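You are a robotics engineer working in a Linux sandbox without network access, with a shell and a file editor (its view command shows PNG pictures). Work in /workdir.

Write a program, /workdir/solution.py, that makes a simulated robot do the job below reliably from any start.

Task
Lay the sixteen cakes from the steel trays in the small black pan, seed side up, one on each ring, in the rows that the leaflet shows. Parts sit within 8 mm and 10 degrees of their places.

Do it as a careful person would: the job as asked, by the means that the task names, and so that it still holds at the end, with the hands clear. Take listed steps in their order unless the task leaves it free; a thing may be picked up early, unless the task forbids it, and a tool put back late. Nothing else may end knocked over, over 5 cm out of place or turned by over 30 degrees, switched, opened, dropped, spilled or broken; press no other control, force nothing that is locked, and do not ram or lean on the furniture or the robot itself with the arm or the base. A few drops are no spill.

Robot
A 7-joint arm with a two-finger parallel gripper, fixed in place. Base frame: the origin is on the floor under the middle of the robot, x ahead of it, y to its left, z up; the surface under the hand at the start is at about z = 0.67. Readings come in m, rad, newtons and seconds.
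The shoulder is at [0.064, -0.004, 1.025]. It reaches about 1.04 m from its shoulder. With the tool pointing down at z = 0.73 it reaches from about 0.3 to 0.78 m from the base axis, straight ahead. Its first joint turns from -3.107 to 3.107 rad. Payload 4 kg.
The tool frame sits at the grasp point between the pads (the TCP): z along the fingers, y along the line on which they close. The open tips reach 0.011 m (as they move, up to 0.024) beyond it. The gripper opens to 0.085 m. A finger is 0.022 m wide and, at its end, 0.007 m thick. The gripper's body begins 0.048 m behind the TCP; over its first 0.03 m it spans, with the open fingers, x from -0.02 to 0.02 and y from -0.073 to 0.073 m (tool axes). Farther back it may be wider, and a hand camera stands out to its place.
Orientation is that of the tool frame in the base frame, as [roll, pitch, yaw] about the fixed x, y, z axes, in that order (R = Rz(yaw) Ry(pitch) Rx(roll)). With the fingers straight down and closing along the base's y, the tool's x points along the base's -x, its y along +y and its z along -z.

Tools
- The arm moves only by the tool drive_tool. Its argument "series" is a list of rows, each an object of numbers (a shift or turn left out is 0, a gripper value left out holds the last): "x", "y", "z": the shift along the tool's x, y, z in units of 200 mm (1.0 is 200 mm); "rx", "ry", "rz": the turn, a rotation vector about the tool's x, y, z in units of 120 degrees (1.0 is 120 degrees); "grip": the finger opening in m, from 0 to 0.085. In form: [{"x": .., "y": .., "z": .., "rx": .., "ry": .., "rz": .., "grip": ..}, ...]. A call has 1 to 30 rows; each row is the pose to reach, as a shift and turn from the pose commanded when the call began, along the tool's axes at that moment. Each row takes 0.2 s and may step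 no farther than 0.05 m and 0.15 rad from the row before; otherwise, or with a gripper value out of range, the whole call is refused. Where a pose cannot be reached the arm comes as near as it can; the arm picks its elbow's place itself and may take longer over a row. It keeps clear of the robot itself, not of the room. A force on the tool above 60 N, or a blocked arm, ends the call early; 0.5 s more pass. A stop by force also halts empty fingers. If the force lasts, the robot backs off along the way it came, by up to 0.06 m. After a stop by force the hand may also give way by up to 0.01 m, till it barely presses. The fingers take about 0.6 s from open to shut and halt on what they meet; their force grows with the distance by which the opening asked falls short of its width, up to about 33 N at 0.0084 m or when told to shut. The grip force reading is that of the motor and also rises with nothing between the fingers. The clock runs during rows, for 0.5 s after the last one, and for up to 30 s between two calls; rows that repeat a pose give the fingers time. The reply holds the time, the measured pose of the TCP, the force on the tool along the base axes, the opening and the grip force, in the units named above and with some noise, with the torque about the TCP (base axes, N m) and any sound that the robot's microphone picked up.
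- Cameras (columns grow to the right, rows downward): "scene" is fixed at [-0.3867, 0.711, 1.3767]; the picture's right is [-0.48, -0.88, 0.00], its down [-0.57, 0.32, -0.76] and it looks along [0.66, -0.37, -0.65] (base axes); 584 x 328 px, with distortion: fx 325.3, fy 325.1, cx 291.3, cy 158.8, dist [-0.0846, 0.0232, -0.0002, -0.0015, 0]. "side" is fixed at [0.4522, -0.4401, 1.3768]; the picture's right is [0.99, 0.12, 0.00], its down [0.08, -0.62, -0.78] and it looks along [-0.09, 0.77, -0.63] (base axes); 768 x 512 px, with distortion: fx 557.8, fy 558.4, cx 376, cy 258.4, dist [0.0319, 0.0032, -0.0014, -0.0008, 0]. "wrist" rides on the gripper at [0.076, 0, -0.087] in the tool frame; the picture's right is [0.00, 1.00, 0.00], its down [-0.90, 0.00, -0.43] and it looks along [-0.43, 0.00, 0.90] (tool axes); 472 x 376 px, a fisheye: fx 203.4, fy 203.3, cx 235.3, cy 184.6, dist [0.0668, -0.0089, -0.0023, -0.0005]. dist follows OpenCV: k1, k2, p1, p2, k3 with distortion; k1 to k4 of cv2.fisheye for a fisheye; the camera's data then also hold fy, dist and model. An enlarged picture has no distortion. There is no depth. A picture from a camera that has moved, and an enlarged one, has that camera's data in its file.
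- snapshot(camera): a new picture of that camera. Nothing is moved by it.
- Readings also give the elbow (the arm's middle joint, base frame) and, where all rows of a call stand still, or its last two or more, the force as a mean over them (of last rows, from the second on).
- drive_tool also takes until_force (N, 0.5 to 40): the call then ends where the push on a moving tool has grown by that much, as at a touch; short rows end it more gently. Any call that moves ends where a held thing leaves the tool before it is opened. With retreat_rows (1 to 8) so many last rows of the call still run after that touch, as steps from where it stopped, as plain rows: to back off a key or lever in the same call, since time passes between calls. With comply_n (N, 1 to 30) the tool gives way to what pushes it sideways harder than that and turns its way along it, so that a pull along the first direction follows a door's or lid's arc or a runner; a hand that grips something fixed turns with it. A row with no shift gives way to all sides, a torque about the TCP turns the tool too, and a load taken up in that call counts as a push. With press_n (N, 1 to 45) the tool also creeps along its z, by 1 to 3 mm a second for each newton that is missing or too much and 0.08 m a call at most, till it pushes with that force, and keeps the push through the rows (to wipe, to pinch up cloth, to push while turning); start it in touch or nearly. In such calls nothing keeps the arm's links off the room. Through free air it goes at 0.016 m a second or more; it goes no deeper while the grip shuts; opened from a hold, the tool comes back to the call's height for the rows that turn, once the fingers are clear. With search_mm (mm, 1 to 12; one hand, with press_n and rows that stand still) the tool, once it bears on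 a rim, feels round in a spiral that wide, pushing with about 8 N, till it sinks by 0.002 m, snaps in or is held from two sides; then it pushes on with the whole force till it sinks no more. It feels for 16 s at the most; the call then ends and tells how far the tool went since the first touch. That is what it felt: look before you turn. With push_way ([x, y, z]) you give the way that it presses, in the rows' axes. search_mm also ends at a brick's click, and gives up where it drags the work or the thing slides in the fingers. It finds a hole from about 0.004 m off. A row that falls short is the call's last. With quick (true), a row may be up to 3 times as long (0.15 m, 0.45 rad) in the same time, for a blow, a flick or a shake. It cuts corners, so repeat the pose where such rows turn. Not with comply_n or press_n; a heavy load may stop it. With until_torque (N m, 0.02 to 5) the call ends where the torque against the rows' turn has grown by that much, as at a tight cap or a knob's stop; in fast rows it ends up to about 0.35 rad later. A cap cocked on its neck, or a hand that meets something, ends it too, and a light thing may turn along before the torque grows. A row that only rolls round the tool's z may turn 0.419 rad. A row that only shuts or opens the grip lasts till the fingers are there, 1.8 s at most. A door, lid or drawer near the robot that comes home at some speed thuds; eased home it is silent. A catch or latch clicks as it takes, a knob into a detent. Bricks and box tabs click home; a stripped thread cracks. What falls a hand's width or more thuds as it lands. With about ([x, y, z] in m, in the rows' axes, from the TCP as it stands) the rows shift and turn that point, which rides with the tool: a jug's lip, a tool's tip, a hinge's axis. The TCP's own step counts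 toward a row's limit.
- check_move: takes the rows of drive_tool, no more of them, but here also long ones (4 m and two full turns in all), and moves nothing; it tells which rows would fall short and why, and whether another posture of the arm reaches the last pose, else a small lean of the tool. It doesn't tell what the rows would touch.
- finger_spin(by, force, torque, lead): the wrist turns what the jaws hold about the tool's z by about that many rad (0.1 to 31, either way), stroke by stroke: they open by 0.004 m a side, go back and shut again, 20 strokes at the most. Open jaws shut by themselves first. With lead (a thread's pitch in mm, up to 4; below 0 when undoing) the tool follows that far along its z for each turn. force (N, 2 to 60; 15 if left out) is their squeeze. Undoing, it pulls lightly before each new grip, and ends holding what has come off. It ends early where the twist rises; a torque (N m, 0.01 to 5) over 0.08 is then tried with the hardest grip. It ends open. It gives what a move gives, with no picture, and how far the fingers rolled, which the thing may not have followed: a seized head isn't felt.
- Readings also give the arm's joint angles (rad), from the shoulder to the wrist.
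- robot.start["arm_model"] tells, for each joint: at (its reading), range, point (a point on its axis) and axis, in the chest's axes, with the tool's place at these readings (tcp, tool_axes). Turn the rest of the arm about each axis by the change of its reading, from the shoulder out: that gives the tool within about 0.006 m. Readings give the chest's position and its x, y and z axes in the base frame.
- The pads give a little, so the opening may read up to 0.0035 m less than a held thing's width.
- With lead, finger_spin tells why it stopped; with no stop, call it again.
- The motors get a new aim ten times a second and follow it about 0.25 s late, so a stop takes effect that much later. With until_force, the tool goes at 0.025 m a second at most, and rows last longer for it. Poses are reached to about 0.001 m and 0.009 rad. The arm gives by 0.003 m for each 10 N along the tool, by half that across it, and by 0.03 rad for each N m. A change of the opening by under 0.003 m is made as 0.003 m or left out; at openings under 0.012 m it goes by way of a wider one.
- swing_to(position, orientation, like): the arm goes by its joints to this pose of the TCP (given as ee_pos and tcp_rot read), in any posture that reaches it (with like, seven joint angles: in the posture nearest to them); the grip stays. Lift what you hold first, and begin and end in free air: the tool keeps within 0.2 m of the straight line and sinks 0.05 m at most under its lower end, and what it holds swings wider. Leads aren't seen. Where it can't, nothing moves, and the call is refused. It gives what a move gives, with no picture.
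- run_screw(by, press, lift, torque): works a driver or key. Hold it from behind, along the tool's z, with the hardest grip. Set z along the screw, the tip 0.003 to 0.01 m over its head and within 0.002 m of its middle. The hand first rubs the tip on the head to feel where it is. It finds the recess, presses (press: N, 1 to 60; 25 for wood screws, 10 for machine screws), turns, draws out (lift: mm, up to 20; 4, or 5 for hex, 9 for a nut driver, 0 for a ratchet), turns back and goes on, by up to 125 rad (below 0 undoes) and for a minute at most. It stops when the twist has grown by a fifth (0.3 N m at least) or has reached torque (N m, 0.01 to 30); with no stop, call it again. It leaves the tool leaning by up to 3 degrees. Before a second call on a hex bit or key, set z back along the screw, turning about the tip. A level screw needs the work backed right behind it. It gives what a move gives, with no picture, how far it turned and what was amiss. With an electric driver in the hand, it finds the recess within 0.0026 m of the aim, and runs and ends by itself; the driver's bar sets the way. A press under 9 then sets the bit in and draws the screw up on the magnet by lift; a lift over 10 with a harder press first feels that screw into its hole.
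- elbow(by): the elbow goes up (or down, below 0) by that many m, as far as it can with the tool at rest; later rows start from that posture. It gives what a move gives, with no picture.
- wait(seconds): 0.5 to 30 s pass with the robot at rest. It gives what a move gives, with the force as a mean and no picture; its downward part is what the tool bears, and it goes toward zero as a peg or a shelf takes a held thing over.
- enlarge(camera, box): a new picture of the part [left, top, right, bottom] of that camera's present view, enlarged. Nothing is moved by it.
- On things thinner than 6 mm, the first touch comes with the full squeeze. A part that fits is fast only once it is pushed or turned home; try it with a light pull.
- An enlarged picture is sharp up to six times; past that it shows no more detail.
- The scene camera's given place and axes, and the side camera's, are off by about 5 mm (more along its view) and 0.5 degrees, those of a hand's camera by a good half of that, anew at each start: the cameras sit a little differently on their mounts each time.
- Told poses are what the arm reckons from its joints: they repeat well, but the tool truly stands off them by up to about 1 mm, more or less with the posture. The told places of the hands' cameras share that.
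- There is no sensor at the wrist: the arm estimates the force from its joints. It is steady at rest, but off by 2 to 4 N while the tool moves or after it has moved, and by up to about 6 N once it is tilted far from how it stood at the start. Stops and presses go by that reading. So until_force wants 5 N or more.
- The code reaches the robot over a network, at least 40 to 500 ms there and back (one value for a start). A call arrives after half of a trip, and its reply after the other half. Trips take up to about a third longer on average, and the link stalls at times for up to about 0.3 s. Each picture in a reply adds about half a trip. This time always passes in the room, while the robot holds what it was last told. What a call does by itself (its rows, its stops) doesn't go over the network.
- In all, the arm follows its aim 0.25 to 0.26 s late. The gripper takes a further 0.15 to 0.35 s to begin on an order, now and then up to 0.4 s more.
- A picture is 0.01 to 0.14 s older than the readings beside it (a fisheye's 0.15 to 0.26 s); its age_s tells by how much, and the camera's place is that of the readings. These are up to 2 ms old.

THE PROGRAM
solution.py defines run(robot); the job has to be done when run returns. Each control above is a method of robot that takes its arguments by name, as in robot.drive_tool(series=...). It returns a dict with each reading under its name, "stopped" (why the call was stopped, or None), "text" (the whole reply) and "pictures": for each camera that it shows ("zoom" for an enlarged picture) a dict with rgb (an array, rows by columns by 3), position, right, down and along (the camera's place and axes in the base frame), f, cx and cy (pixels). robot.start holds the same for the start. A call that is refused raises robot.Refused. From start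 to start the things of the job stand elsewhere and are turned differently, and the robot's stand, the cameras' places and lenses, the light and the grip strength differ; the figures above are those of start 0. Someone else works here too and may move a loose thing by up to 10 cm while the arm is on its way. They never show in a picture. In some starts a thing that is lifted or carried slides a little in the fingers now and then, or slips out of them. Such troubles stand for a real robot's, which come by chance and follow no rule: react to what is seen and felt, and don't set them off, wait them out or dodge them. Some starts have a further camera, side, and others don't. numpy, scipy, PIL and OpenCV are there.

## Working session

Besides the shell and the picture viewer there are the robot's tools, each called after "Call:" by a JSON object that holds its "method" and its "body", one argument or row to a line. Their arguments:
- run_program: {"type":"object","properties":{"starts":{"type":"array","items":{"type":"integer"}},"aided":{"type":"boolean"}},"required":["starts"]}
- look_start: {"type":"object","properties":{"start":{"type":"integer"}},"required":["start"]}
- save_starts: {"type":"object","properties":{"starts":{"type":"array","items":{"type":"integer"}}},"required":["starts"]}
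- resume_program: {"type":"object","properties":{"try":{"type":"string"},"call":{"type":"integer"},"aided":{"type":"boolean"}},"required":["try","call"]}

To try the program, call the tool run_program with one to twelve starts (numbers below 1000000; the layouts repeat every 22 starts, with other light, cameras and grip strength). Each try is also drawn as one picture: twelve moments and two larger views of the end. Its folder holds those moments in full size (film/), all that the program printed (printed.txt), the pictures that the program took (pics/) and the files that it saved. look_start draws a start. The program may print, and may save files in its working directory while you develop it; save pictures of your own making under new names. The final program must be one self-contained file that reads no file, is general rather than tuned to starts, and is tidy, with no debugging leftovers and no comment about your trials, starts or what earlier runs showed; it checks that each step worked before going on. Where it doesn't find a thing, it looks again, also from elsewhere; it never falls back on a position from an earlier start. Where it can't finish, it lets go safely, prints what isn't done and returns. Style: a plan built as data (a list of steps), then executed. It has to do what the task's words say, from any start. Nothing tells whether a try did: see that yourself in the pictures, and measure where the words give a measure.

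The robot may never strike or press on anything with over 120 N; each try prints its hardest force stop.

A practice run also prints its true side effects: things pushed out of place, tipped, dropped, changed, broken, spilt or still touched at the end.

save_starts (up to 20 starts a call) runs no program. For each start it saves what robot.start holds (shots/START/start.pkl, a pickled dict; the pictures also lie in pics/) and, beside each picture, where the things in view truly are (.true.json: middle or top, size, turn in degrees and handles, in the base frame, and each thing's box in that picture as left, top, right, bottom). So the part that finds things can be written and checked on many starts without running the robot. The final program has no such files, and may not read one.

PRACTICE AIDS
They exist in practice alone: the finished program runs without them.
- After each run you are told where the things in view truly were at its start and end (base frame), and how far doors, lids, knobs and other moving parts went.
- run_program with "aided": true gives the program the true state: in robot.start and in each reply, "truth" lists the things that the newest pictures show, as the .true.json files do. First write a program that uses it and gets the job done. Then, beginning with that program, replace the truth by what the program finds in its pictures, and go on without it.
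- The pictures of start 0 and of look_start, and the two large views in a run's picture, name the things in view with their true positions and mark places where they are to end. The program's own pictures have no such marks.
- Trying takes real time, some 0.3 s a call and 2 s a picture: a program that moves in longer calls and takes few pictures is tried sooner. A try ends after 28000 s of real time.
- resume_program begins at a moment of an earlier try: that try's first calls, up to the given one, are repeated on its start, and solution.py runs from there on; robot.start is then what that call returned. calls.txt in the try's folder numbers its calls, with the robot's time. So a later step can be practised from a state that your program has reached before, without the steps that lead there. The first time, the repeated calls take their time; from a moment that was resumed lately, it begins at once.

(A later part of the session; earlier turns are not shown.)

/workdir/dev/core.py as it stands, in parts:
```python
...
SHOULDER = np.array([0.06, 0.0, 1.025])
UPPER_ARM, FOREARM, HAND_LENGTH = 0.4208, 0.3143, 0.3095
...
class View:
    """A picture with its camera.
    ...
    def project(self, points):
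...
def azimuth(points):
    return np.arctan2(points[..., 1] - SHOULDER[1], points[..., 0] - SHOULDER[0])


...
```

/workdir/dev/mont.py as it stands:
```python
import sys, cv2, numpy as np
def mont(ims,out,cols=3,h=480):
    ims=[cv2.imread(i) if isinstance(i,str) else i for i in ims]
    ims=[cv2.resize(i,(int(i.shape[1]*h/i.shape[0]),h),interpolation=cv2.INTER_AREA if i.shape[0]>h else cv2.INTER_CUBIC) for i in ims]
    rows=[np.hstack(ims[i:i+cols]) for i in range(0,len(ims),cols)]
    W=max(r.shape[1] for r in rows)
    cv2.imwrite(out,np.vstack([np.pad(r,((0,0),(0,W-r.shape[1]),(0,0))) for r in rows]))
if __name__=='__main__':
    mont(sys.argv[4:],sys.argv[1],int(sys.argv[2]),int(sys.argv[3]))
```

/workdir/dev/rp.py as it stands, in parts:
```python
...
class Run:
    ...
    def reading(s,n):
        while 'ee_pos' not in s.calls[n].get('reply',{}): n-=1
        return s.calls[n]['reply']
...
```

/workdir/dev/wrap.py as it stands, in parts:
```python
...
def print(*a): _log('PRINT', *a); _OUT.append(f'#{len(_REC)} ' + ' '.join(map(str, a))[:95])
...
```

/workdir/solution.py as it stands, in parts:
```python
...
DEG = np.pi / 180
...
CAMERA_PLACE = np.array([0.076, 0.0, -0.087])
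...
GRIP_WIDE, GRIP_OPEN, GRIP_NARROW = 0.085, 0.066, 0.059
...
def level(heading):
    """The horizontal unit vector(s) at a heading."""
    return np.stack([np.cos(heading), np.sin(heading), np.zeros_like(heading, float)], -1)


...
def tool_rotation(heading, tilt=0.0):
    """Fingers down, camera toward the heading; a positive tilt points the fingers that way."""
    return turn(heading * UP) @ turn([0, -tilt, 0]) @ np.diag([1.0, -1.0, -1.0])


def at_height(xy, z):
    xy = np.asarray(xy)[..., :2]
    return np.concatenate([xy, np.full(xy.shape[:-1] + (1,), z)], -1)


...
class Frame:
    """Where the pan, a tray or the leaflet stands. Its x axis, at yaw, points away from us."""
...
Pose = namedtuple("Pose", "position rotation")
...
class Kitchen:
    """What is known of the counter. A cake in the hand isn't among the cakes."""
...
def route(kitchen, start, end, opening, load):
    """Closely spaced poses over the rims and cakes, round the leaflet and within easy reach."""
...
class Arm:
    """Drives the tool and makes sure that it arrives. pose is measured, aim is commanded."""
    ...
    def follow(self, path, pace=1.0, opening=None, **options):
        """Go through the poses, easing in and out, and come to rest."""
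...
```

View /workdir/runs/026_start866025/film.png

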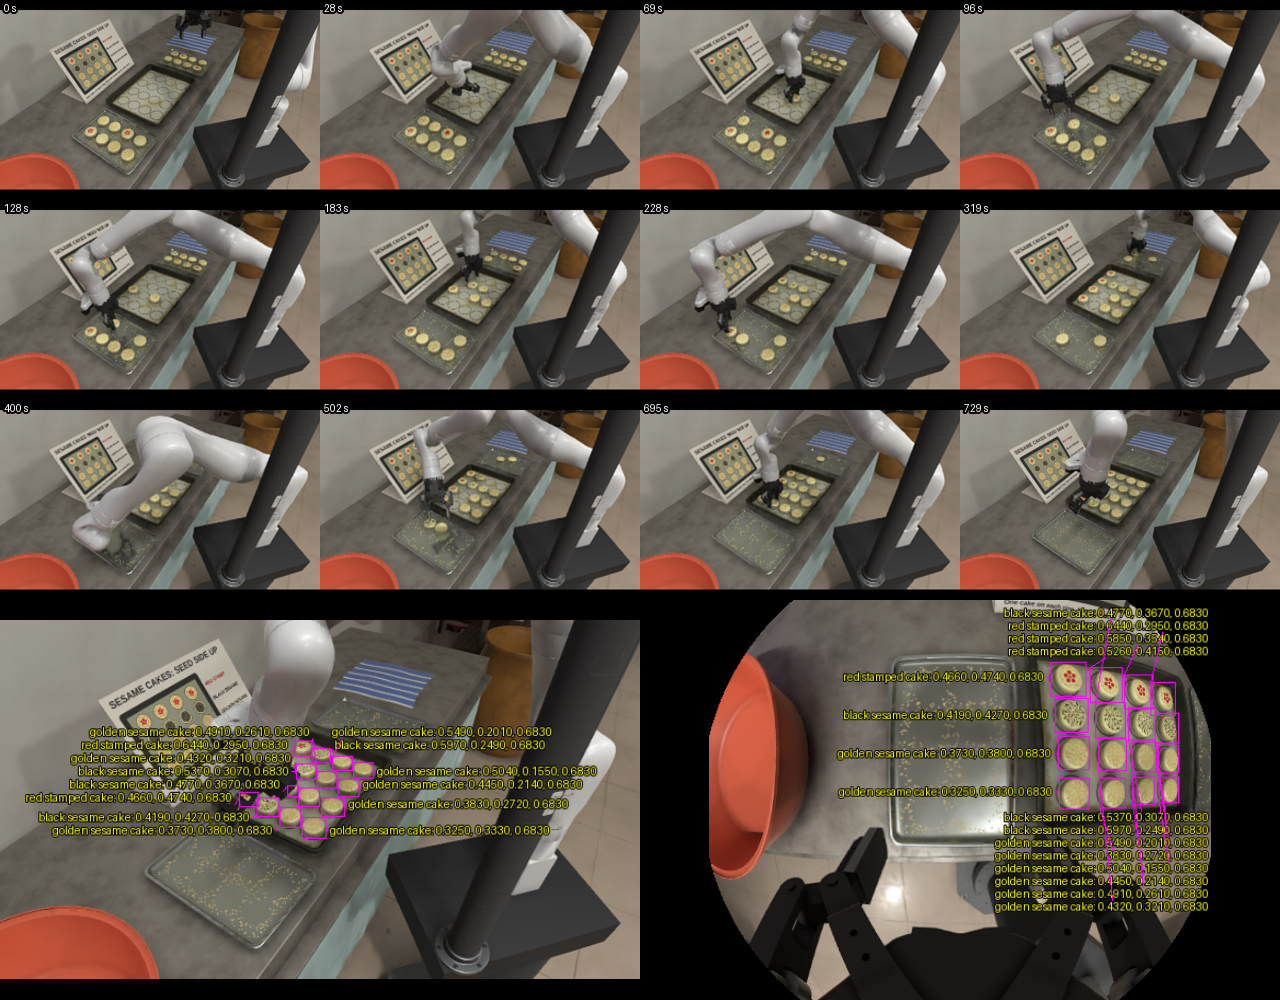

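```bash
cd /workdir && python3 - <<'EOF'
import cv2,numpy as np,json
d='runs/026_start866025/pics/'
a=cv2.imread(d+'454_scene.png'); b=cv2.imread(d+'455_side.png')
a=cv2.resize(a,None,fx=512/a.shape[0],fy=512/a.shape[0])
cv2.imwrite('v/blk.png',np.hstack([a,b]))
print(open(d+'454_scene.json').read()); print(open(d+'455_side.json').read())
EOF
ls shots | wc -l; python3 - <<'EOF'
import glob,json
for f in sorted(glob.glob('/workdir/runs/02[035]_*/pics/000_scene.json')):
    p=json.load(open(f)); print(f.split('/')[3],p['position'],p['along'])
EOF
```

```text
{"position": [-0.3168, 0.467, 1.3679], "right": [-0.2426, -0.9701, 0.0], "down": [-0.6392, 0.1598, -0.7522], "along": [0.7298, -0.1825, -0.6589], "f": 371.6, "cx": 291.3, "cy": 158.8, "fy": 371.5, "dist": [-0.0846, 0.0232, -0.0002, -0.0015, 0], "model": "radial", "age_s": 0.122}
{"position": [0.8599, -0.4236, 1.368], "right": [0.863, 0.5051, 0.0], "down": [0.3183, -0.5439, -0.7765], "along": [-0.3922, 0.6701, -0.6302], "f": 528.1, "cx": 376.0, "cy": 258.4, "fy": 528.7, "dist": [0.0319, 0.0032, -0.0014, -0.0008, 0], "model": "radial", "age_s": 0.109}
26
020_start100 [-0.3117, 0.6836, 1.332] [0.7061, -0.3605, -0.6095]
020_start101 [-0.3466, 0.8343, 1.368] [0.6318, -0.4236, -0.6492]
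020_start102 [-0.4875, 0.3842, 1.8909] [0.5845, 0.0335, -0.8107]
020_start103 [-0.2658, 0.2991, 1.516] [0.6511, 0.0942, -0.7531]
020_start104 [-0.3733, 0.5349, 1.3938] [0.7354, -0.1626, -0.6578]
020_start105 [0.5416, -0.5027, 1.4059] [-0.063, 0.7411, -0.6685]
020_start106 [0.4895, -0.5495, 1.8753] [-0.0243, 0.5749, -0.8178]
020_start107 [0.5759, 0.3496, 1.5814] [-0.1029, -0.5868, -0.8032]
020_start108 [-0.4145, 0.6514, 1.3445] [0.7588, -0.226, -0.6109]
020_start109 [-0.4066, 0.3866, 1.3166] [0.8269, 0.0201, -0.562]
020_start110 [-0.3307, 0.6559, 1.4746] [0.5945, -0.3126, -0.7409]
023_start111 [0.5086, -0.5867, 1.328] [-0.0137, 0.8369, -0.5471]
023_start112 [-0.3857, 0.3889, 1.3757] [0.7786, 0.0041, -0.6275]
023_start113 [0.7525, -0.3147, 1.3254] [-0.3595, 0.7271, -0.5849]
023_start114 [0.5504, -0.7283, 1.7145] [-0.085, 0.72, -0.6888]
023_start115 [0.4962, -0.8538, 1.4937] [-0.0165, 0.8466, -0.532]
023_start116 [0.456, -0.6322, 1.634] [-0.0319, 0.776, -0.63]
023_start117 [0.503, -0.6011, 1.6582] [-0.1006, 0.7362, -0.6692]
023_start118 [0.5484, -0.4721, 1.4062] [-0.0701, 0.7519, -0.6555]
023_start119 [0.8842, -0.4631, 1.3398] [-0.4859, 0.6226, -0.6134]
023_start120 [0.584, -0.3795, 1.4696] [-0.1578, 0.6836, -0.7126]
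023_start121 [0.9257, -0.5958, 1.7283] [-0.3332, 0.6311, -0.7005]
025_start13650 [0.6421, -0.3846, 1.9212] [-0.1651, 0.4973, -0.8517]
025_start141421 [-0.3979, 0.6837, 1.7339] [0.6173, -0.3013, -0.7267]
025_start2021 [0.7182, 0.3531, 1.5378] [-0.2307, -0.593, -0.7714]
025_start271828 [0.431, -0.5299, 1.398] [0.0339, 0.7706, -0.6364]
025_start27183 [-0.2074, 0.5809, 1.6226] [0.4718, -0.1888, -0.8612]
025_start314159 [-0.3149, 0.4734, 1.4333] [0.6913, -0.14, -0.7088]
025_start4807 [0.8674, -0.4572, 1.3349] [-0.3638, 0.7139, -0.5983]
025_start577215 [0.416, -0.3174, 1.6293] [0.0376, 0.5173, -0.855]
025_start58214 [0.6241, -0.7562, 1.473] [-0.1434, 0.8363, -0.5292]
025_start693147 [0.7324, -0.2971, 1.4968] [-0.2999, 0.598, -0.7433]
025_start866025 [-0.3168, 0.467, 1.3679] [0.7298, -0.1825, -0.6589]
025_start90417 [0.4978, 0.3139, 1.6198] [-0.0318, -0.5098, -0.8597]
```

View /workdir/v/blk.png

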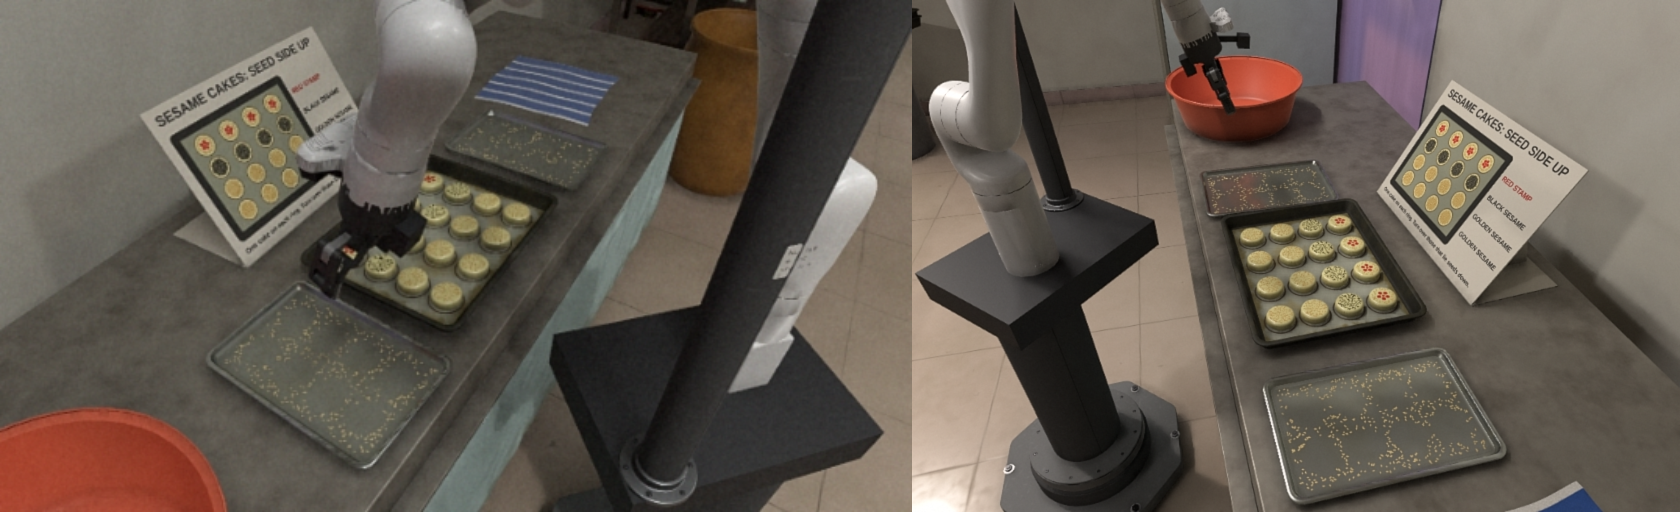

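```bash
cd /workdir && cat > dev/pole.py <<'EOF'
from rp import *
import json,os
d='/workdir/runs/026_start866025/pics/'
def V(n):
    p=json.load(open(d+n+'.json')); p['rgb']=cv2.imread(d+n+'.png')[...,::-1].copy(); return View(p)
a,b=V('454_scene'),V('455_side')
x=least_squares(lambda x:np.r_[a.project(x)-(419.6,306),b.project(x)-(151,200)],[0,.2,.74])
print(x.x,x.fun)
P=x.x
print('blocked elbow dist',np.hypot(.047-P[0],.166-P[1]))
for dd in sorted(glob.glob('/workdir/runs/02[03]_*')):
    D=pickle.load(open(dd+'/rec.pkl','rb'))
    e=[(np.hypot(*(np.array(c['reply']['elbow'][:2])-P[:2])),n+1,c['name'],c['reply']['elbow'],c['reply']['joint angles']) for n,c in enumerate(D['calls']) if 'elbow' in c.get('reply',{})]
    print(os.path.basename(dd),'%.3f'%min(e)[0],min(e)[1:])
EOF
cd dev && python3 pole.py
```

```text
[-0.063  0.169  0.735] [-3.317 -0.645 -3.86   0.6  ]
blocked elbow dist 0.10984140883578396
020_start100 0.113 (384, 'drive_tool', [0.05, 0.1631, 1.4129], [1.663, 0.398, 0.044, 1.899, 0.4, 0.646, -1.133])
020_start101 0.104 (325, 'drive_tool', [0.0379, 0.193, 1.398], [1.721, 0.469, 0.77, 1.738, -0.309, 0.475, -0.091])
020_start102 0.110 (391, 'drive_tool', [0.014, 0.2471, 1.362], [1.777, 0.639, 0.124, 1.466, 0.276, 0.853, -1.1])
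020_start103 0.113 (276, 'drive_tool', [0.0491, 0.187, 1.402], [1.658, 0.459, 0.108, 1.792, 0.325, 0.681, -1.038])
020_start104 0.123 (471, 'drive_tool', [0.0529, 0.1271, 1.426], [1.681, 0.297, 0.7, 2.215, -0.482, 0.48, 0.503])
020_start105 0.170 (261, 'drive_tool', [-0.0451, 0.3381, 1.2522], [1.888, 0.993, 0.461, 1.669, 0.593, 0.654, 1.026])
020_start106 0.163 (381, 'drive_tool', [0.0998, 0.1531, 1.4149], [1.349, 0.386, -0.145, 1.929, 0.476, 0.599, -1.021])
020_start107 0.215 (2, 'swing_to', [0.0561, -0.0099, 1.4448], [-1.414, 0.021, 0.061, 1.787, -0.007, 0.988, 0.01])
020_start108 0.110 (401, 'drive_tool', [-0.008, 0.264, 1.3451], [1.843, 0.698, 0.386, 1.388, 0.009, 0.848, -0.812])
020_start109 0.135 (386, 'drive_tool', [0.0649, 0.2139, 1.387], [1.574, 0.532, 0.124, 1.663, 0.255, 0.693, -0.876])
020_start110 0.107 (406, 'drive_tool', [0.0329, 0.2172, 1.3841], [1.717, 0.55, -0.147, 1.641, 0.522, 0.84, -1.375])
023_start111 0.108 (308, 'drive_tool', [0.045, 0.1769, 1.4059], [1.684, 0.431, 0.251, 1.855, 0.241, 0.623, -0.941])
023_start112 0.108 (444, 'drive_tool', [0.0199, 0.2388, 1.3689], [1.759, 0.607, 0.304, 1.543, 0.094, 0.756, -0.805])
023_start113 0.117 (499, 'drive_tool', [-0.012, 0.2739, 1.336], [1.847, 0.735, 0.255, 1.288, 0.127, 0.916, -0.956])
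023_start114 0.116 (59, 'drive_tool', [0.053, 0.1629, 1.4128], [1.648, 0.398, -0.073, 1.902, 0.504, 0.707, -1.347])
023_start115 0.112 (355, 'drive_tool', [0.049, 0.169, 1.41], [1.669, 0.41, 0.215, 1.887, 0.265, 0.618, -0.962])
023_start116 0.120 (453, 'drive_tool', [0.0049, 0.2679, 1.345], [1.792, 0.705, 0.105, 1.337, 0.26, 0.899, -1.033])
023_start117 0.112 (609, 'drive_tool', [0.0079, 0.2559, 1.3549], [1.794, 0.668, 0.054, 1.405, 0.319, 0.881, -1.108])
023_start118 0.111 (317, 'drive_tool', [0.0479, 0.1741, 1.408], [1.672, 0.424, 0.264, 1.864, 0.195, 0.604, -0.838])
023_start119 0.133 (370, 'drive_tool', [0.0689, 0.1501, 1.4178], [1.543, 0.365, 0.0, 1.958, 0.445, 0.616, -1.14])
023_start120 0.117 (428, 'drive_tool', [0.0509, 0.1961, 1.3969], [1.642, 0.487, -0.052, 1.744, 0.443, 0.735, -1.183])
023_start121 0.112 (363, 'drive_tool', [0.0459, 0.1411, 1.4209], [1.71, 0.34, 0.246, 2.004, 0.262, 0.55, -0.883])
```

```bash
cd /workdir && cat > dev/pole2.py <<'EOF'
from rp import *
import os
P=np.array([-.063,.169])
def seg(a,b):
    t=np.clip((P-a[:2])@(b-a)[:2]/max((b-a)[:2]@(b-a)[:2],1e-9),0,1); q=a+t*(b-a); return np.linalg.norm(q[:2]-P),q[2]
rows=[]
for dd in sorted(glob.glob('/workdir/runs/'+sys.argv[1])):
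    D=pickle.load(open(dd+'/rec.pkl','rb'))
    am=D['start']['arm_model']
    out=[]
    for n,c in enumerate(D['calls']):
        r=c.get('reply',{})
        if 'elbow' not in r: continue
        R=Rotation.from_euler('xyz',r['tcp_rot']).as_matrix(); p=np.array(r['ee_pos']); w=p-HAND_LENGTH*R[:,2]; e=np.array(r['elbow'])
        out.append((azimuth(w),p[2],*min(seg(SHOULDER,e),seg(e,w)),r['joint angles'][0],r['joint angles'][2],n+1,np.linalg.norm(r['ft_force'])))
    o=np.array(out); lo=o[o[:,1]<.8]; hi=o[o[:,1]>=.8]
    print(os.path.basename(dd),'LOW',lo[lo[:,0].argmax()][[0,2,3,4,5,7]],'HIGH',hi[hi[:,0].argmax()][[0,2,3,4,5,7]],'min',o[o[:,2].argmin()][[2,3,6]])
print(am)
EOF
cd dev && python3 pole2.py '02[03]_*'; cd ..; python3 - <<'EOF'
import glob,cv2,numpy as np
fs=sorted(glob.glob('/workdir/runs/020_*/pics/000_scene.png'))+sorted(glob.glob('/workdir/runs/023_*/pics/000_scene.png'))[:5]
ims=[]
for f in fs:
    a=cv2.resize(cv2.imread(f),(438,246)); cv2.putText(a,f.split('/')[3][-3:],(2,16),0,.6,(0,255,0),2); ims.append(a)
cv2.imwrite('/workdir/v/poles.png',np.vstack([np.hstack(ims[i:i+4]) for i in range(0,16,4)]))
EOF
```

```text
020_start100 LOW [1.829 0.065 1.097 1.894 0.112 2.514] HIGH [1.637 0.112 1.401 1.667 0.045 2.596] min [ 0.065  1.175 15.   ]
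020_start101 LOW [ 1.933  0.066  1.067  1.892 -0.11   7.273] HIGH [ 1.82   0.084  1.268  1.808 -0.014  3.142] min [ 0.062  1.179 15.   ]
020_start102 LOW [1.845 0.066 1.086 1.894 0.12  0.985] HIGH [1.74  0.088 1.119 1.78  0.112 0.806] min [ 0.061  1.186 15.   ]
020_start103 LOW [1.777 0.065 1.113 1.897 0.213 2.619] HIGH [ 1.588  0.165  1.228  1.311 -0.415  1.91 ] min [  0.062   1.14  319.   ]
020_start104 LOW [ 1.92   0.066  1.099  1.892 -0.054  4.369] HIGH [ 1.616  0.151  1.246  1.414 -0.311  1.418] min [  0.066   1.099 329.   ]
020_start105 LOW [1.608 0.068 1.145 1.887 0.459 4.743] HIGH [ 1.483  0.168  1.3    1.297 -0.248  3.536] min [  0.067   1.088 213.   ]
020_start106 LOW [1.489 0.087 1.085 1.789 0.764 3.454] HIGH [ 1.507  0.182  1.212  1.171 -0.478  2.848] min [  0.087   1.085 195.   ]
020_start107 LOW [0.475 0.209 1.025 0.616 0.291 2.943] HIGH [ 0.199  0.209  1.025  0.005 -0.316  2.166] min [  0.196   1.017 233.   ]
020_start108 LOW [ 1.904  0.067  1.071  1.887 -0.04   2.349] HIGH [ 1.641  0.129  1.201  1.555 -0.162  0.424] min [  0.066   1.086 207.   ]
020_start109 LOW [1.741 0.068 1.108 1.883 0.26  1.591] HIGH [ 1.519  0.159  1.219  1.361 -0.251  1.122] min [  0.067   1.114 206.   ]
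020_start110 LOW [ 1.947  0.068  1.071  1.88  -0.141  1.432] HIGH [ 1.835  0.079  1.145  1.829 -0.007  2.642] min [ 0.061  1.21  14.   ]
023_start111 LOW [1.71  0.069 1.127 1.876 0.274 4.297] HIGH [1.505 0.108 1.406 1.684 0.251 3.881] min [  0.066   1.119 230.   ]
023_start112 LOW [1.79  0.07  1.075 1.871 0.173 1.995] HIGH [ 1.585  0.151  1.199  1.412 -0.3    2.3  ] min [  0.067   1.115 323.   ]
023_start113 LOW [ 1.98   0.068  1.07   1.881 -0.271  2.975] HIGH [1.714 0.076 1.239 1.847 0.255 1.319] min [  0.066   1.064 357.   ]
023_start114 LOW [1.877 0.064 1.126 1.901 0.044 1.995] HIGH [ 1.709  0.132  1.373  1.508 -0.265  1.552] min [ 0.063  1.169 15.   ]
023_start115 LOW [1.628 0.063 1.146 1.911 0.464 2.478] HIGH [1.516 0.115 1.411 1.649 0.185 1.794] min [  0.063   1.146 292.   ]
023_start116 LOW [ 1.971  0.069  1.062  1.878 -0.311  1.578] HIGH [1.738 0.086 1.248 1.792 0.105 1.594] min [ 0.064  1.154 14.   ]
023_start117 LOW [ 2.006  0.067  1.03   1.89  -0.452  1.661] HIGH [1.767 0.086 1.262 1.794 0.052 1.738] min [ 0.062  1.176 14.   ]
023_start118 LOW [1.705 0.068 1.118 1.881 0.295 2.241] HIGH [ 1.487  0.167  1.296  1.302 -0.248  1.682] min [  0.068   1.094 205.   ]
023_start119 LOW [1.76  0.069 1.102 1.88  0.19  3.612] HIGH [ 1.588  0.154  1.382  1.396 -0.251  2.015] min [ 0.064  1.155 14.   ]
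023_start120 LOW [ 1.985  0.066  1.081  1.892 -0.176  1.924] HIGH [ 1.683  0.115  1.356  1.642 -0.052  1.296] min [ 0.066  1.183 14.   ]
023_start121 LOW [1.759 0.075 1.136 1.847 0.14  2.707] HIGH [1.522 0.133 1.398 1.546 0.035 2.385] min [  0.061   1.143 226.   ]
{'at': [1.12312, 0.46129, -0.06126, 1.50796, 0.02967, 1.17356, 1.95145], 'range': [[-3.05433, 3.05433], [-2.19911, 2.19911], [-3.05433, 3.05433], [0.03491, 2.53073], [-3.05433, 3.05433], [-2.04204, 2.04204], [-3.05433, 3.05433]], 'point': [[0.06, 0.0, -0.1284], [0.0648, -0.0023, 0.0], [0.1111, 0.0793, 0.1884], [0.1458, 0.1662, 0.3769], [0.2114, 0.347, 0.2964], [0.2476, 0.4377, 0.2554], [0.2474, 0.4377, 0.0879]], 'axis': [[0.0, 0.0, 1.0], [-0.9015, 0.4329, 0.0], [-0.1927, -0.4013, -0.8955], [-0.9235, 0.3827, 0.0272], [-0.3432, -0.8557, 0.3873], [-0.9282, 0.3722, -0.0001], [0.0001, 0.0005, 1.0]], 'slides': [False, False, False, False, False, False, False], 'tcp': [0.2474, 0.4376, -0.0541], 'tool_axes': [[-1.0, 0.0006, 0.0001], [0.0006, 1.0, -0.0005], [-0.0001, -0.0005, -1.0]]}
```

View /workdir/v/poles.png

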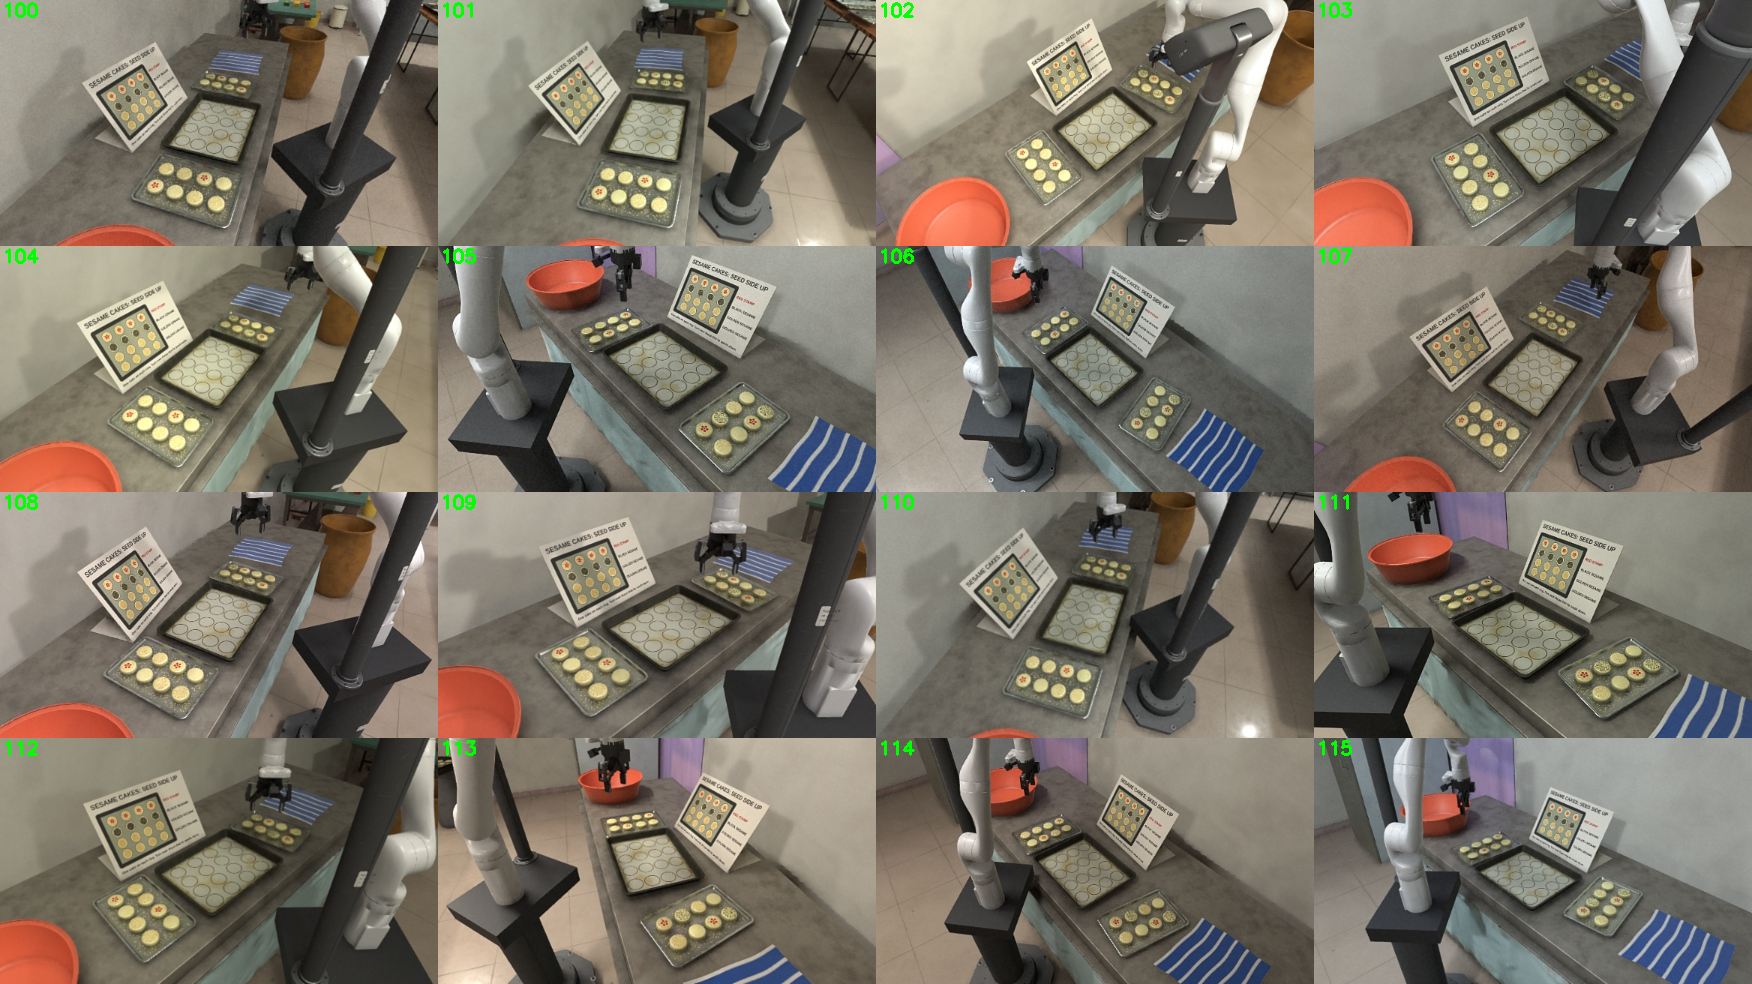

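```bash
cd /workdir && cat runs/025_start866025/pics/374_wrist.json && echo && cat > dev/probe2.py <<'EOF'


def run(robot):
    arm = Arm(robot)
    k = Kitchen(pan=Frame(np.array([0.4847, 0.3143]), 0.788))
    home = arm.pose
    goal = Pose(np.array([0.1827, 0.4664, 0.9124]), tool_rotation(0.754, 20 * DEG))

    def show(tag):
        r = arm.reading
        e = np.array(r["elbow"])
        print(tag, np.round(r["ee_pos"], 4), r["joint angles"][:3], "mast %.3f" % np.hypot(e[0] + .063, e[1] - .169), (r["stopped"] or "")[:70])

    show("home")
    for pace in PACES:
        with suppress(Trouble):
            arm.follow(route(k, arm.aim, goal, GRIP_WIDE, None), pace, opening=GRIP_WIDE)
        show(pace)
        with suppress(Trouble):
            arm.follow(route(k, arm.aim, home, GRIP_WIDE, None), opening=GRIP_WIDE)
        show("home")
EOF
cat dev/final_025.py dev/probe2.py > solution.py && echo 'PACES=(1,1,1,0.5,0.5)' >> solution.py
```

```text
{"position": [0.2066, 0.5018, 1.0211], "right": [0.6884, -0.7253, -0.0031], "down": [-0.7216, -0.6853, 0.0978], "along": [-0.0731, -0.0651, -0.9952], "f": 203.4, "cx": 235.3, "cy": 184.6, "fy": 203.3, "dist": [0.0668, -0.0089, -0.0023, -0.0005], "model": "fisheye", "age_s": 0.236}
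```

Call:
{"method": "resume_program", "body": {
  "try": "025_start866025",
  "call": 403,
  "aided": true
}}

```text
start 866025: the program ran to its end; ended at 756 s after 10 calls; force stops 0; side effects: none; picture: runs/027_start866025/film.png
truly, at the start (base frame, m): red stamped cake middle [0.238, 0.479, 0.683], turned -1.0 degrees; red stamped cake middle [0.635, 0.013, 0.683], turned -159.0 degrees; red stamped cake middle [0.786, 0.051, 0.683], turned -79.0 degrees; red stamped cake middle [0.284, 0.631, 0.683], turned -12.0 degrees; black sesame cake middle [0.686, 0.059, 0.683], turned 156.0 degrees; black sesame cake middle [0.19, 0.433, 0.683], turned -37.0 degrees; black sesame cake middle [0.836, 0.096, 0.683], turned -136.0 degrees; black sesame cake middle [0.235, 0.584, 0.683], turned 154.0 degrees; golden sesame cake middle [0.136, 0.49, 0.683], turned -137.0 degrees; golden sesame cake middle [0.739, 0.005, 0.683], turned -147.0 degrees; golden sesame cake middle [0.336, 0.575, 0.683], turned 11.0 degrees; golden sesame cake middle [0.784, 0.153, 0.683], turned 11.0 degrees; golden sesame cake middle [0.688, -0.045, 0.683], turned -51.0 degrees; golden sesame cake middle [0.185, 0.538, 0.683], turned 96.0 degrees; golden sesame cake middle [0.735, 0.106, 0.683], turned -146.0 degrees; golden sesame cake middle [0.288, 0.529, 0.683], turned 43.0 degrees
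truly, at the end (base frame, m): red stamped cake middle [0.526, 0.415, 0.683], turned 10.0 degrees; red stamped cake middle [0.585, 0.354, 0.683], turned -93.0 degrees; red stamped cake middle [0.644, 0.295, 0.683], turned -59.0 degrees; red stamped cake middle [0.466, 0.474, 0.683], turned -22.0 degrees; black sesame cake middle [0.537, 0.307, 0.683], turned -174.0 degrees; black sesame cake middle [0.477, 0.367, 0.683], turned -78.0 degrees; black sesame cake middle [0.597, 0.249, 0.683], turned 124.0 degrees; black sesame cake middle [0.419, 0.427, 0.683], turned 157.0 degrees; golden sesame cake middle [0.325, 0.333, 0.683], turned -168.0 degrees; golden sesame cake middle [0.549, 0.201, 0.683], turned -166.0 degrees; golden sesame cake middle [0.383, 0.272, 0.683], turned -43.0 degrees; golden sesame cake middle [0.504, 0.155, 0.683], turned 135.0 degrees; golden sesame cake middle [0.445, 0.214, 0.683], turned -31.0 degrees; golden sesame cake middle [0.373, 0.38, 0.683], turned 75.0 degrees; golden sesame cake middle [0.491, 0.261, 0.683], turned -115.0 degrees; golden sesame cake middle [0.432, 0.321, 0.683], turned 12.0 degrees
home [0.4193 0.2484 0.9084] [0.648, 0.312, 0.11] mast 0.249 
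1 [0.1823 0.4665 0.9122] [1.682, 0.405, 0.309] mast 0.110 
home [0.4193 0.2485 0.9077] [0.621, 0.314, 0.08] mast 0.252 
1 [0.1821 0.4669 0.9123] [1.682, 0.401, 0.304] mast 0.110 
home [0.4197 0.2478 0.9083] [0.611, 0.314, 0.07] mast 0.253 
1 [0.1824 0.4668 0.9117] [1.669, 0.401, 0.288] mast 0.112 
home [0.4193 0.2483 0.908 ] [0.642, 0.312, 0.106] mast 0.249 
0.5 [0.1823 0.4665 0.9123] [1.66, 0.4, 0.279] mast 0.114 
home [0.4193 0.2482 0.9083] [0.644, 0.312, 0.105] mast 0.249 
0.5 [0.1829 0.4665 0.9129] [1.653, 0.398, 0.272] mast 0.115 
home [0.4194 0.2477 0.9085] [0.639, 0.309, 0.099] mast 0.250
```

```bash
cd /workdir && cp dev/final_025.py solution.py && md5sum solution.py
```

```text
e18d12ed4186b885891748d2dbfe73e4  solution.py
```

```bash
cd /workdir && cat > dev/probe2.py <<'EOF'


def run(robot):
    arm = Arm(robot)
    k = Kitchen(pan=Frame(np.array([0.4847, 0.3143]), 0.788))
    home = arm.pose
    R = tool_rotation(0.759, 20 * DEG)
    base = np.array([0.2066, 0.5018, 1.0211]) - R @ CAMERA_PLACE

    def show(tag):
        r = arm.reading
        e = np.array(r["elbow"])
        print(tag, np.round(r["ee_pos"], 4), r["joint angles"][:3], "mast %.3f" % np.hypot(e[0] + .063, e[1] - .169), r["ft_force"], r["clock"], (r["stopped"] or "")[:70])

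    for pace, extra in ((1, 0), (1, 0), (.5, 0), (1, .02), (.5, .02), (1, .05), (.5, .05), (1, .1), (.5, .1), (1, .16), (.5, .16)):
        goal = Pose(base + extra * level(0.759 + np.pi / 2), R)
        t = arm.reading["clock"]
        try:
            arm.follow(route(k, arm.aim, goal, GRIP_WIDE, None), pace, opening=GRIP_WIDE)
            show((pace, extra, t))
        except Trouble:
            show((pace, extra, t))
            with suppress(Trouble):
                arm.follow([goal], 0.3)
            show("again")
        with suppress(Trouble):
            arm.follow(route(k, arm.aim, home, GRIP_WIDE, None), opening=GRIP_WIDE)
EOF
cat dev/final_025.py dev/probe2.py > solution.py
```

```text
(no output)
```

Call:
{"method": "resume_program", "body": {
  "try": "025_start866025",
  "call": 403,
  "aided": true
}}

```text
start 866025: the program ran to its end; ended at 801 s after 22 calls; force stops 0; side effects: none; picture: runs/028_start866025/film.png
truly, at the start (base frame, m): red stamped cake middle [0.238, 0.479, 0.683], turned -1.0 degrees; red stamped cake middle [0.635, 0.013, 0.683], turned -159.0 degrees; red stamped cake middle [0.786, 0.051, 0.683], turned -79.0 degrees; red stamped cake middle [0.284, 0.631, 0.683], turned -12.0 degrees; black sesame cake middle [0.686, 0.059, 0.683], turned 156.0 degrees; black sesame cake middle [0.19, 0.433, 0.683], turned -37.0 degrees; black sesame cake middle [0.836, 0.096, 0.683], turned -136.0 degrees; black sesame cake middle [0.235, 0.584, 0.683], turned 154.0 degrees; golden sesame cake middle [0.136, 0.49, 0.683], turned -137.0 degrees; golden sesame cake middle [0.739, 0.005, 0.683], turned -147.0 degrees; golden sesame cake middle [0.336, 0.575, 0.683], turned 11.0 degrees; golden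 sesame cake middle [0.784, 0.153, 0.683], turned 11.0 degrees; golden sesame cake middle [0.688, -0.045, 0.683], turned -51.0 degrees; golden sesame cake middle [0.185, 0.538, 0.683], turned 96.0 degrees; golden sesame cake middle [0.735, 0.106, 0.683], turned -146.0 degrees; golden sesame cake middle [0.288, 0.529, 0.683], turned 43.0 degrees
truly, at the end (base frame, m): red stamped cake middle [0.526, 0.415, 0.683], turned 10.0 degrees; red stamped cake middle [0.585, 0.354, 0.683], turned -93.0 degrees; red stamped cake middle [0.644, 0.295, 0.683], turned -59.0 degrees; red stamped cake middle [0.466, 0.474, 0.683], turned -22.0 degrees; black sesame cake middle [0.537, 0.307, 0.683], turned -174.0 degrees; black sesame cake middle [0.477, 0.367, 0.683], turned -78.0 degrees; black sesame cake middle [0.597, 0.249, 0.683], turned 124.0 degrees; black sesame cake middle [0.419, 0.427, 0.683], turned 157.0 degrees; golden sesame cake middle [0.325, 0.333, 0.683], turned -168.0 degrees; golden sesame cake middle [0.549, 0.201, 0.683], turned -166.0 degrees; golden sesame cake middle [0.383, 0.272, 0.683], turned -43.0 degrees; golden sesame cake middle [0.504, 0.155, 0.683], turned 135.0 degrees; golden sesame cake middle [0.445, 0.214, 0.683], turned -31.0 degrees; golden sesame cake middle [0.373, 0.38, 0.683], turned 75.0 degrees; golden sesame cake middle [0.491, 0.261, 0.683], turned -115.0 degrees; golden sesame cake middle [0.432, 0.321, 0.683], turned 12.0 degrees
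(1, 0, 725.5) [0.1763 0.4735 0.9131] [1.677, 0.412, 0.281] mast 0.111 [1.5, -1.2, -0.6] 728.3 
(1, 0, 731.0) [0.1759 0.4724 0.9141] [1.669, 0.405, 0.271] mast 0.112 [1.0, -0.8, -1.2] 733.8 
(0.5, 0, 736.6) [0.1768 0.474  0.9135] [1.653, 0.41, 0.253] mast 0.115 [1.4, -1.0, -1.4] 741.0 
(1, 0.02, 743.8) [0.1627 0.4871 0.9136] [1.667, 0.428, 0.22] mast 0.112 [0.3, -0.8, -0.3] 746.5 
(0.5, 0.02, 749.3) [0.1625 0.4879 0.9137] [1.648, 0.431, 0.201] mast 0.115 [0.6, -1.3, -0.9] 753.7 
(1, 0.05, 756.5) [0.1418 0.5097 0.9121] [1.662, 0.473, 0.15] mast 0.113 [0.4, -1.6, -1.0] 759.5 
(0.5, 0.05, 762.5) [0.1417 0.5095 0.9128] [1.658, 0.471, 0.143] mast 0.114 [1.4, -1.2, -0.5] 767.2 
(1, 0.1, 770.2) [0.1081 0.5468 0.9135] [1.714, 0.543, 0.133] mast 0.108 [1.0, -0.5, -0.9] 773.4 
(0.5, 0.1, 776.6) [0.1079 0.5465 0.9138] [1.693, 0.545, 0.094] mast 0.113 [-0.4, -0.8, -0.2] 781.8 
(1, 0.16, 784.9) [0.0664 0.59   0.9129] [1.754, 0.639, 0.091] mast 0.114 [1.7, -1.7, -0.6] 788.5 
(0.5, 0.16, 792.1) [0.0662 0.5897 0.9129] [1.761, 0.635, 0.098] mast 0.112 [0.3, -1.0, -0.7] 797.9
```

```bash
cd /workdir && cp dev/final_025.py solution.py && md5sum solution.py
```

```text
e18d12ed4186b885891748d2dbfe73e4  solution.py
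```

```bash
cd /workdir && cat > dev/probe3.py <<'EOF'


def run(robot):
    arm = Arm(robot)
    ims = []

    def show(tag):
        r = arm.reading
        e = np.array(r["elbow"])
        print(tag, np.round(r["ee_pos"], 3), r["joint angles"][:3], "mast %.3f" % np.hypot(e[0] + .063, e[1] - .169), r["ft_force"], (r["stopped"] or "")[:70])
        ims.append(robot.snapshot(camera="scene")["pictures"]["scene"]["rgb"])

    show("calibration view")
    k = Kitchen(pan=Frame(np.array([0.45, 0.3]), 0.8))
    for az, rad, z in ((1.3, .5, .91), (1.55, .6, .91), (1.8, .62, .86)):
        goal = Pose(at_height(SHOULDER + rad * level(az), z), tool_rotation(0.8, 20 * DEG))
        with suppress(Trouble):
            arm.follow(route(k, arm.aim, goal, GRIP_WIDE, None), opening=GRIP_WIDE)
        show(az)
    cv2.imwrite("gap.png", cv2.resize(np.vstack([np.hstack(ims[:2]), np.hstack(ims[2:])])[..., ::-1], None, fx=1.5, fy=1.5))
EOF
cat dev/final_025.py dev/probe3.py > solution.py; sed -n 1,18p runs/025_start27183/calls.txt
```

```text
1 1.8 s drive_tool
2 9.7 s swing_to
3 9.8 s snapshot
4 13.2 s drive_tool
5 13.3 s snapshot
6 15.8 s drive_tool
7 16.0 s snapshot
8 19.5 s drive_tool
9 19.6 s snapshot
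10 21.2 s elbow
11 24.6 s drive_tool
12 24.7 s snapshot
13 28.3 s drive_tool
14 28.4 s snapshot
15 31.5 s drive_tool
16 31.7 s snapshot
17 35.6 s drive_tool
18 35.8 s snapshot
```

View /workdir/runs/025_start27183/pics/000_scene.png

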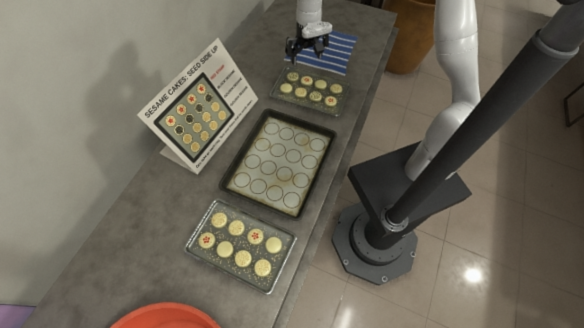

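Call:
{"method": "resume_program", "body": {
  "try": "025_start27183",
  "call": 15,
  "aided": true
}}

```text
start 27183: the program ran to its end; ended at 39 s after 7 calls; force stops 0; side effects: none; picture: runs/029_start27183/film.png
truly, at the start (base frame, m): red stamped cake middle [0.069, 0.599, 0.683], turned 0.0 degrees; red stamped cake middle [0.501, 0.122, 0.683], turned -155.0 degrees; red stamped cake middle [0.65, 0.169, 0.683], turned -75.0 degrees; red stamped cake middle [0.114, 0.752, 0.683], turned -11.0 degrees; black sesame cake middle [0.55, 0.171, 0.683], turned 160.0 degrees; black sesame cake middle [0.021, 0.553, 0.683], turned -36.0 degrees; black sesame cake middle [0.697, 0.218, 0.683], turned -132.0 degrees; black sesame cake middle [0.064, 0.704, 0.683], turned 155.0 degrees; golden sesame cake middle [-0.034, 0.61, 0.683], turned -137.0 degrees; golden sesame cake middle [0.606, 0.12, 0.683], turned -143.0 degrees; golden sesame cake middle [0.166, 0.696, 0.683], turned 11.0 degrees; golden sesame cake middle [0.641, 0.271, 0.683], turned 15.0 degrees; golden sesame cake middle [0.558, 0.068, 0.683], turned -47.0 degrees; golden sesame cake middle [0.015, 0.658, 0.683], turned 96.0 degrees; golden sesame cake middle [0.595, 0.221, 0.683], turned -142.0 degrees; golden sesame cake middle [0.118, 0.649, 0.683], turned 43.0 degrees
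truly, at the end (base frame, m): red stamped cake middle [0.069, 0.599, 0.683], turned 0.0 degrees; red stamped cake middle [0.501, 0.122, 0.683], turned -155.0 degrees; red stamped cake middle [0.65, 0.169, 0.683], turned -75.0 degrees; red stamped cake middle [0.114, 0.752, 0.683], turned -11.0 degrees; black sesame cake middle [0.55, 0.171, 0.683], turned 160.0 degrees; black sesame cake middle [0.021, 0.553, 0.683], turned -36.0 degrees; black sesame cake middle [0.697, 0.218, 0.683], turned -132.0 degrees; black sesame cake middle [0.064, 0.704, 0.683], turned 155.0 degrees; golden sesame cake middle [-0.034, 0.61, 0.683], turned -137.0 degrees; golden sesame cake middle [0.606, 0.12, 0.683], turned -143.0 degrees; golden sesame cake middle [0.166, 0.696, 0.683], turned 11.0 degrees; golden sesame cake middle [0.641, 0.271, 0.683], turned 15.0 degrees; golden sesame cake middle [0.558, 0.068, 0.683], turned -47.0 degrees; golden sesame cake middle [0.015, 0.658, 0.683], turned 96.0 degrees; golden sesame cake middle [0.595, 0.221, 0.683], turned -142.0 degrees; golden sesame cake middle [0.118, 0.649, 0.683], turned 43.0 degrees
calibration view [0.204 0.449 0.781] [1.922, 0.915, 0.478] mast 0.149 [0.6, -2.4, -0.4] 
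1.3 [0.194 0.482 0.91 ] [1.379, 0.431, -0.058] mast 0.162 [-0.5, -0.1, 1.2] 
1.55 [0.072 0.6   0.909] [1.651, 0.66, -0.056] mast 0.139 [0.3, -1.2, 0.4] 
1.8 [-0.081  0.604  0.86 ] [1.95, 0.806, -0.012] mast 0.116 [-0.7, -0.1, 0.6]
```

```bash
cd /workdir && cp dev/final_025.py solution.py && md5sum solution.py && d=$(ls -td runs/*27183 | head -1) && ls $d && cp $d/gap.png v/gap.png
```

```text
e18d12ed4186b885891748d2dbfe73e4  solution.py
calls.txt
film
film.png
gap.png
pics
printed.txt
solution.py
```

View /workdir/v/gap.png

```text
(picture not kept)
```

```bash
cd /workdir && cat > dev/probe3.py <<'EOF'


def run(robot):
    arm = Arm(robot)
    ims = []
    wide = View(robot.snapshot(camera="scene")["pictures"]["scene"])

    def show(tag):
        r = arm.reading
        j = r["joint angles"]
        print(tag, np.round(r["ee_pos"], 3), j[:3], r["ft_force"], r["moment"], (r["stopped"] or "")[:70])
        spot = np.array([-.04, .177, 1.025 + .2 / np.tan(j[1])])
        m = wide.project(spot)
        im = robot.enlarge(camera="scene", box=np.r_[m - 45, m + 45].astype(int).tolist())["pictures"]["zoom"]["rgb"]
        im = cv2.resize((255 * (np.asarray(im) / 255) ** .6).astype(np.uint8), (560, 560))
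        cv2.putText(im, "%s j1 %.3f" % (tag, j[0]), (4, 24), 0, .8, (0, 255, 0), 2)
        ims.append(im)

    k = Kitchen(pan=Frame(np.array([0.45, 0.3]), 0.8))
    for az in (1.55, 1.7, 1.8, 1.88, 1.95, 2.02):
        wrist = at_height(SHOULDER + .69 * level(az), 1.05)
        R = tool_rotation(az - 1.7, 40 * DEG)
        goal = Pose(wrist + HAND_LENGTH * R[:, 2], R)
        try:
            arm.follow(route(k, arm.aim, goal, GRIP_WIDE, None), opening=GRIP_WIDE)
        except Trouble as t:
            print(t)
        show(az)
    cv2.imwrite("gap.png", np.vstack([np.hstack(ims[:3]), np.hstack(ims[3:])])[..., ::-1])
EOF
cat dev/final_025.py dev/probe3.py > solution.py
```

```text
(no output)
```

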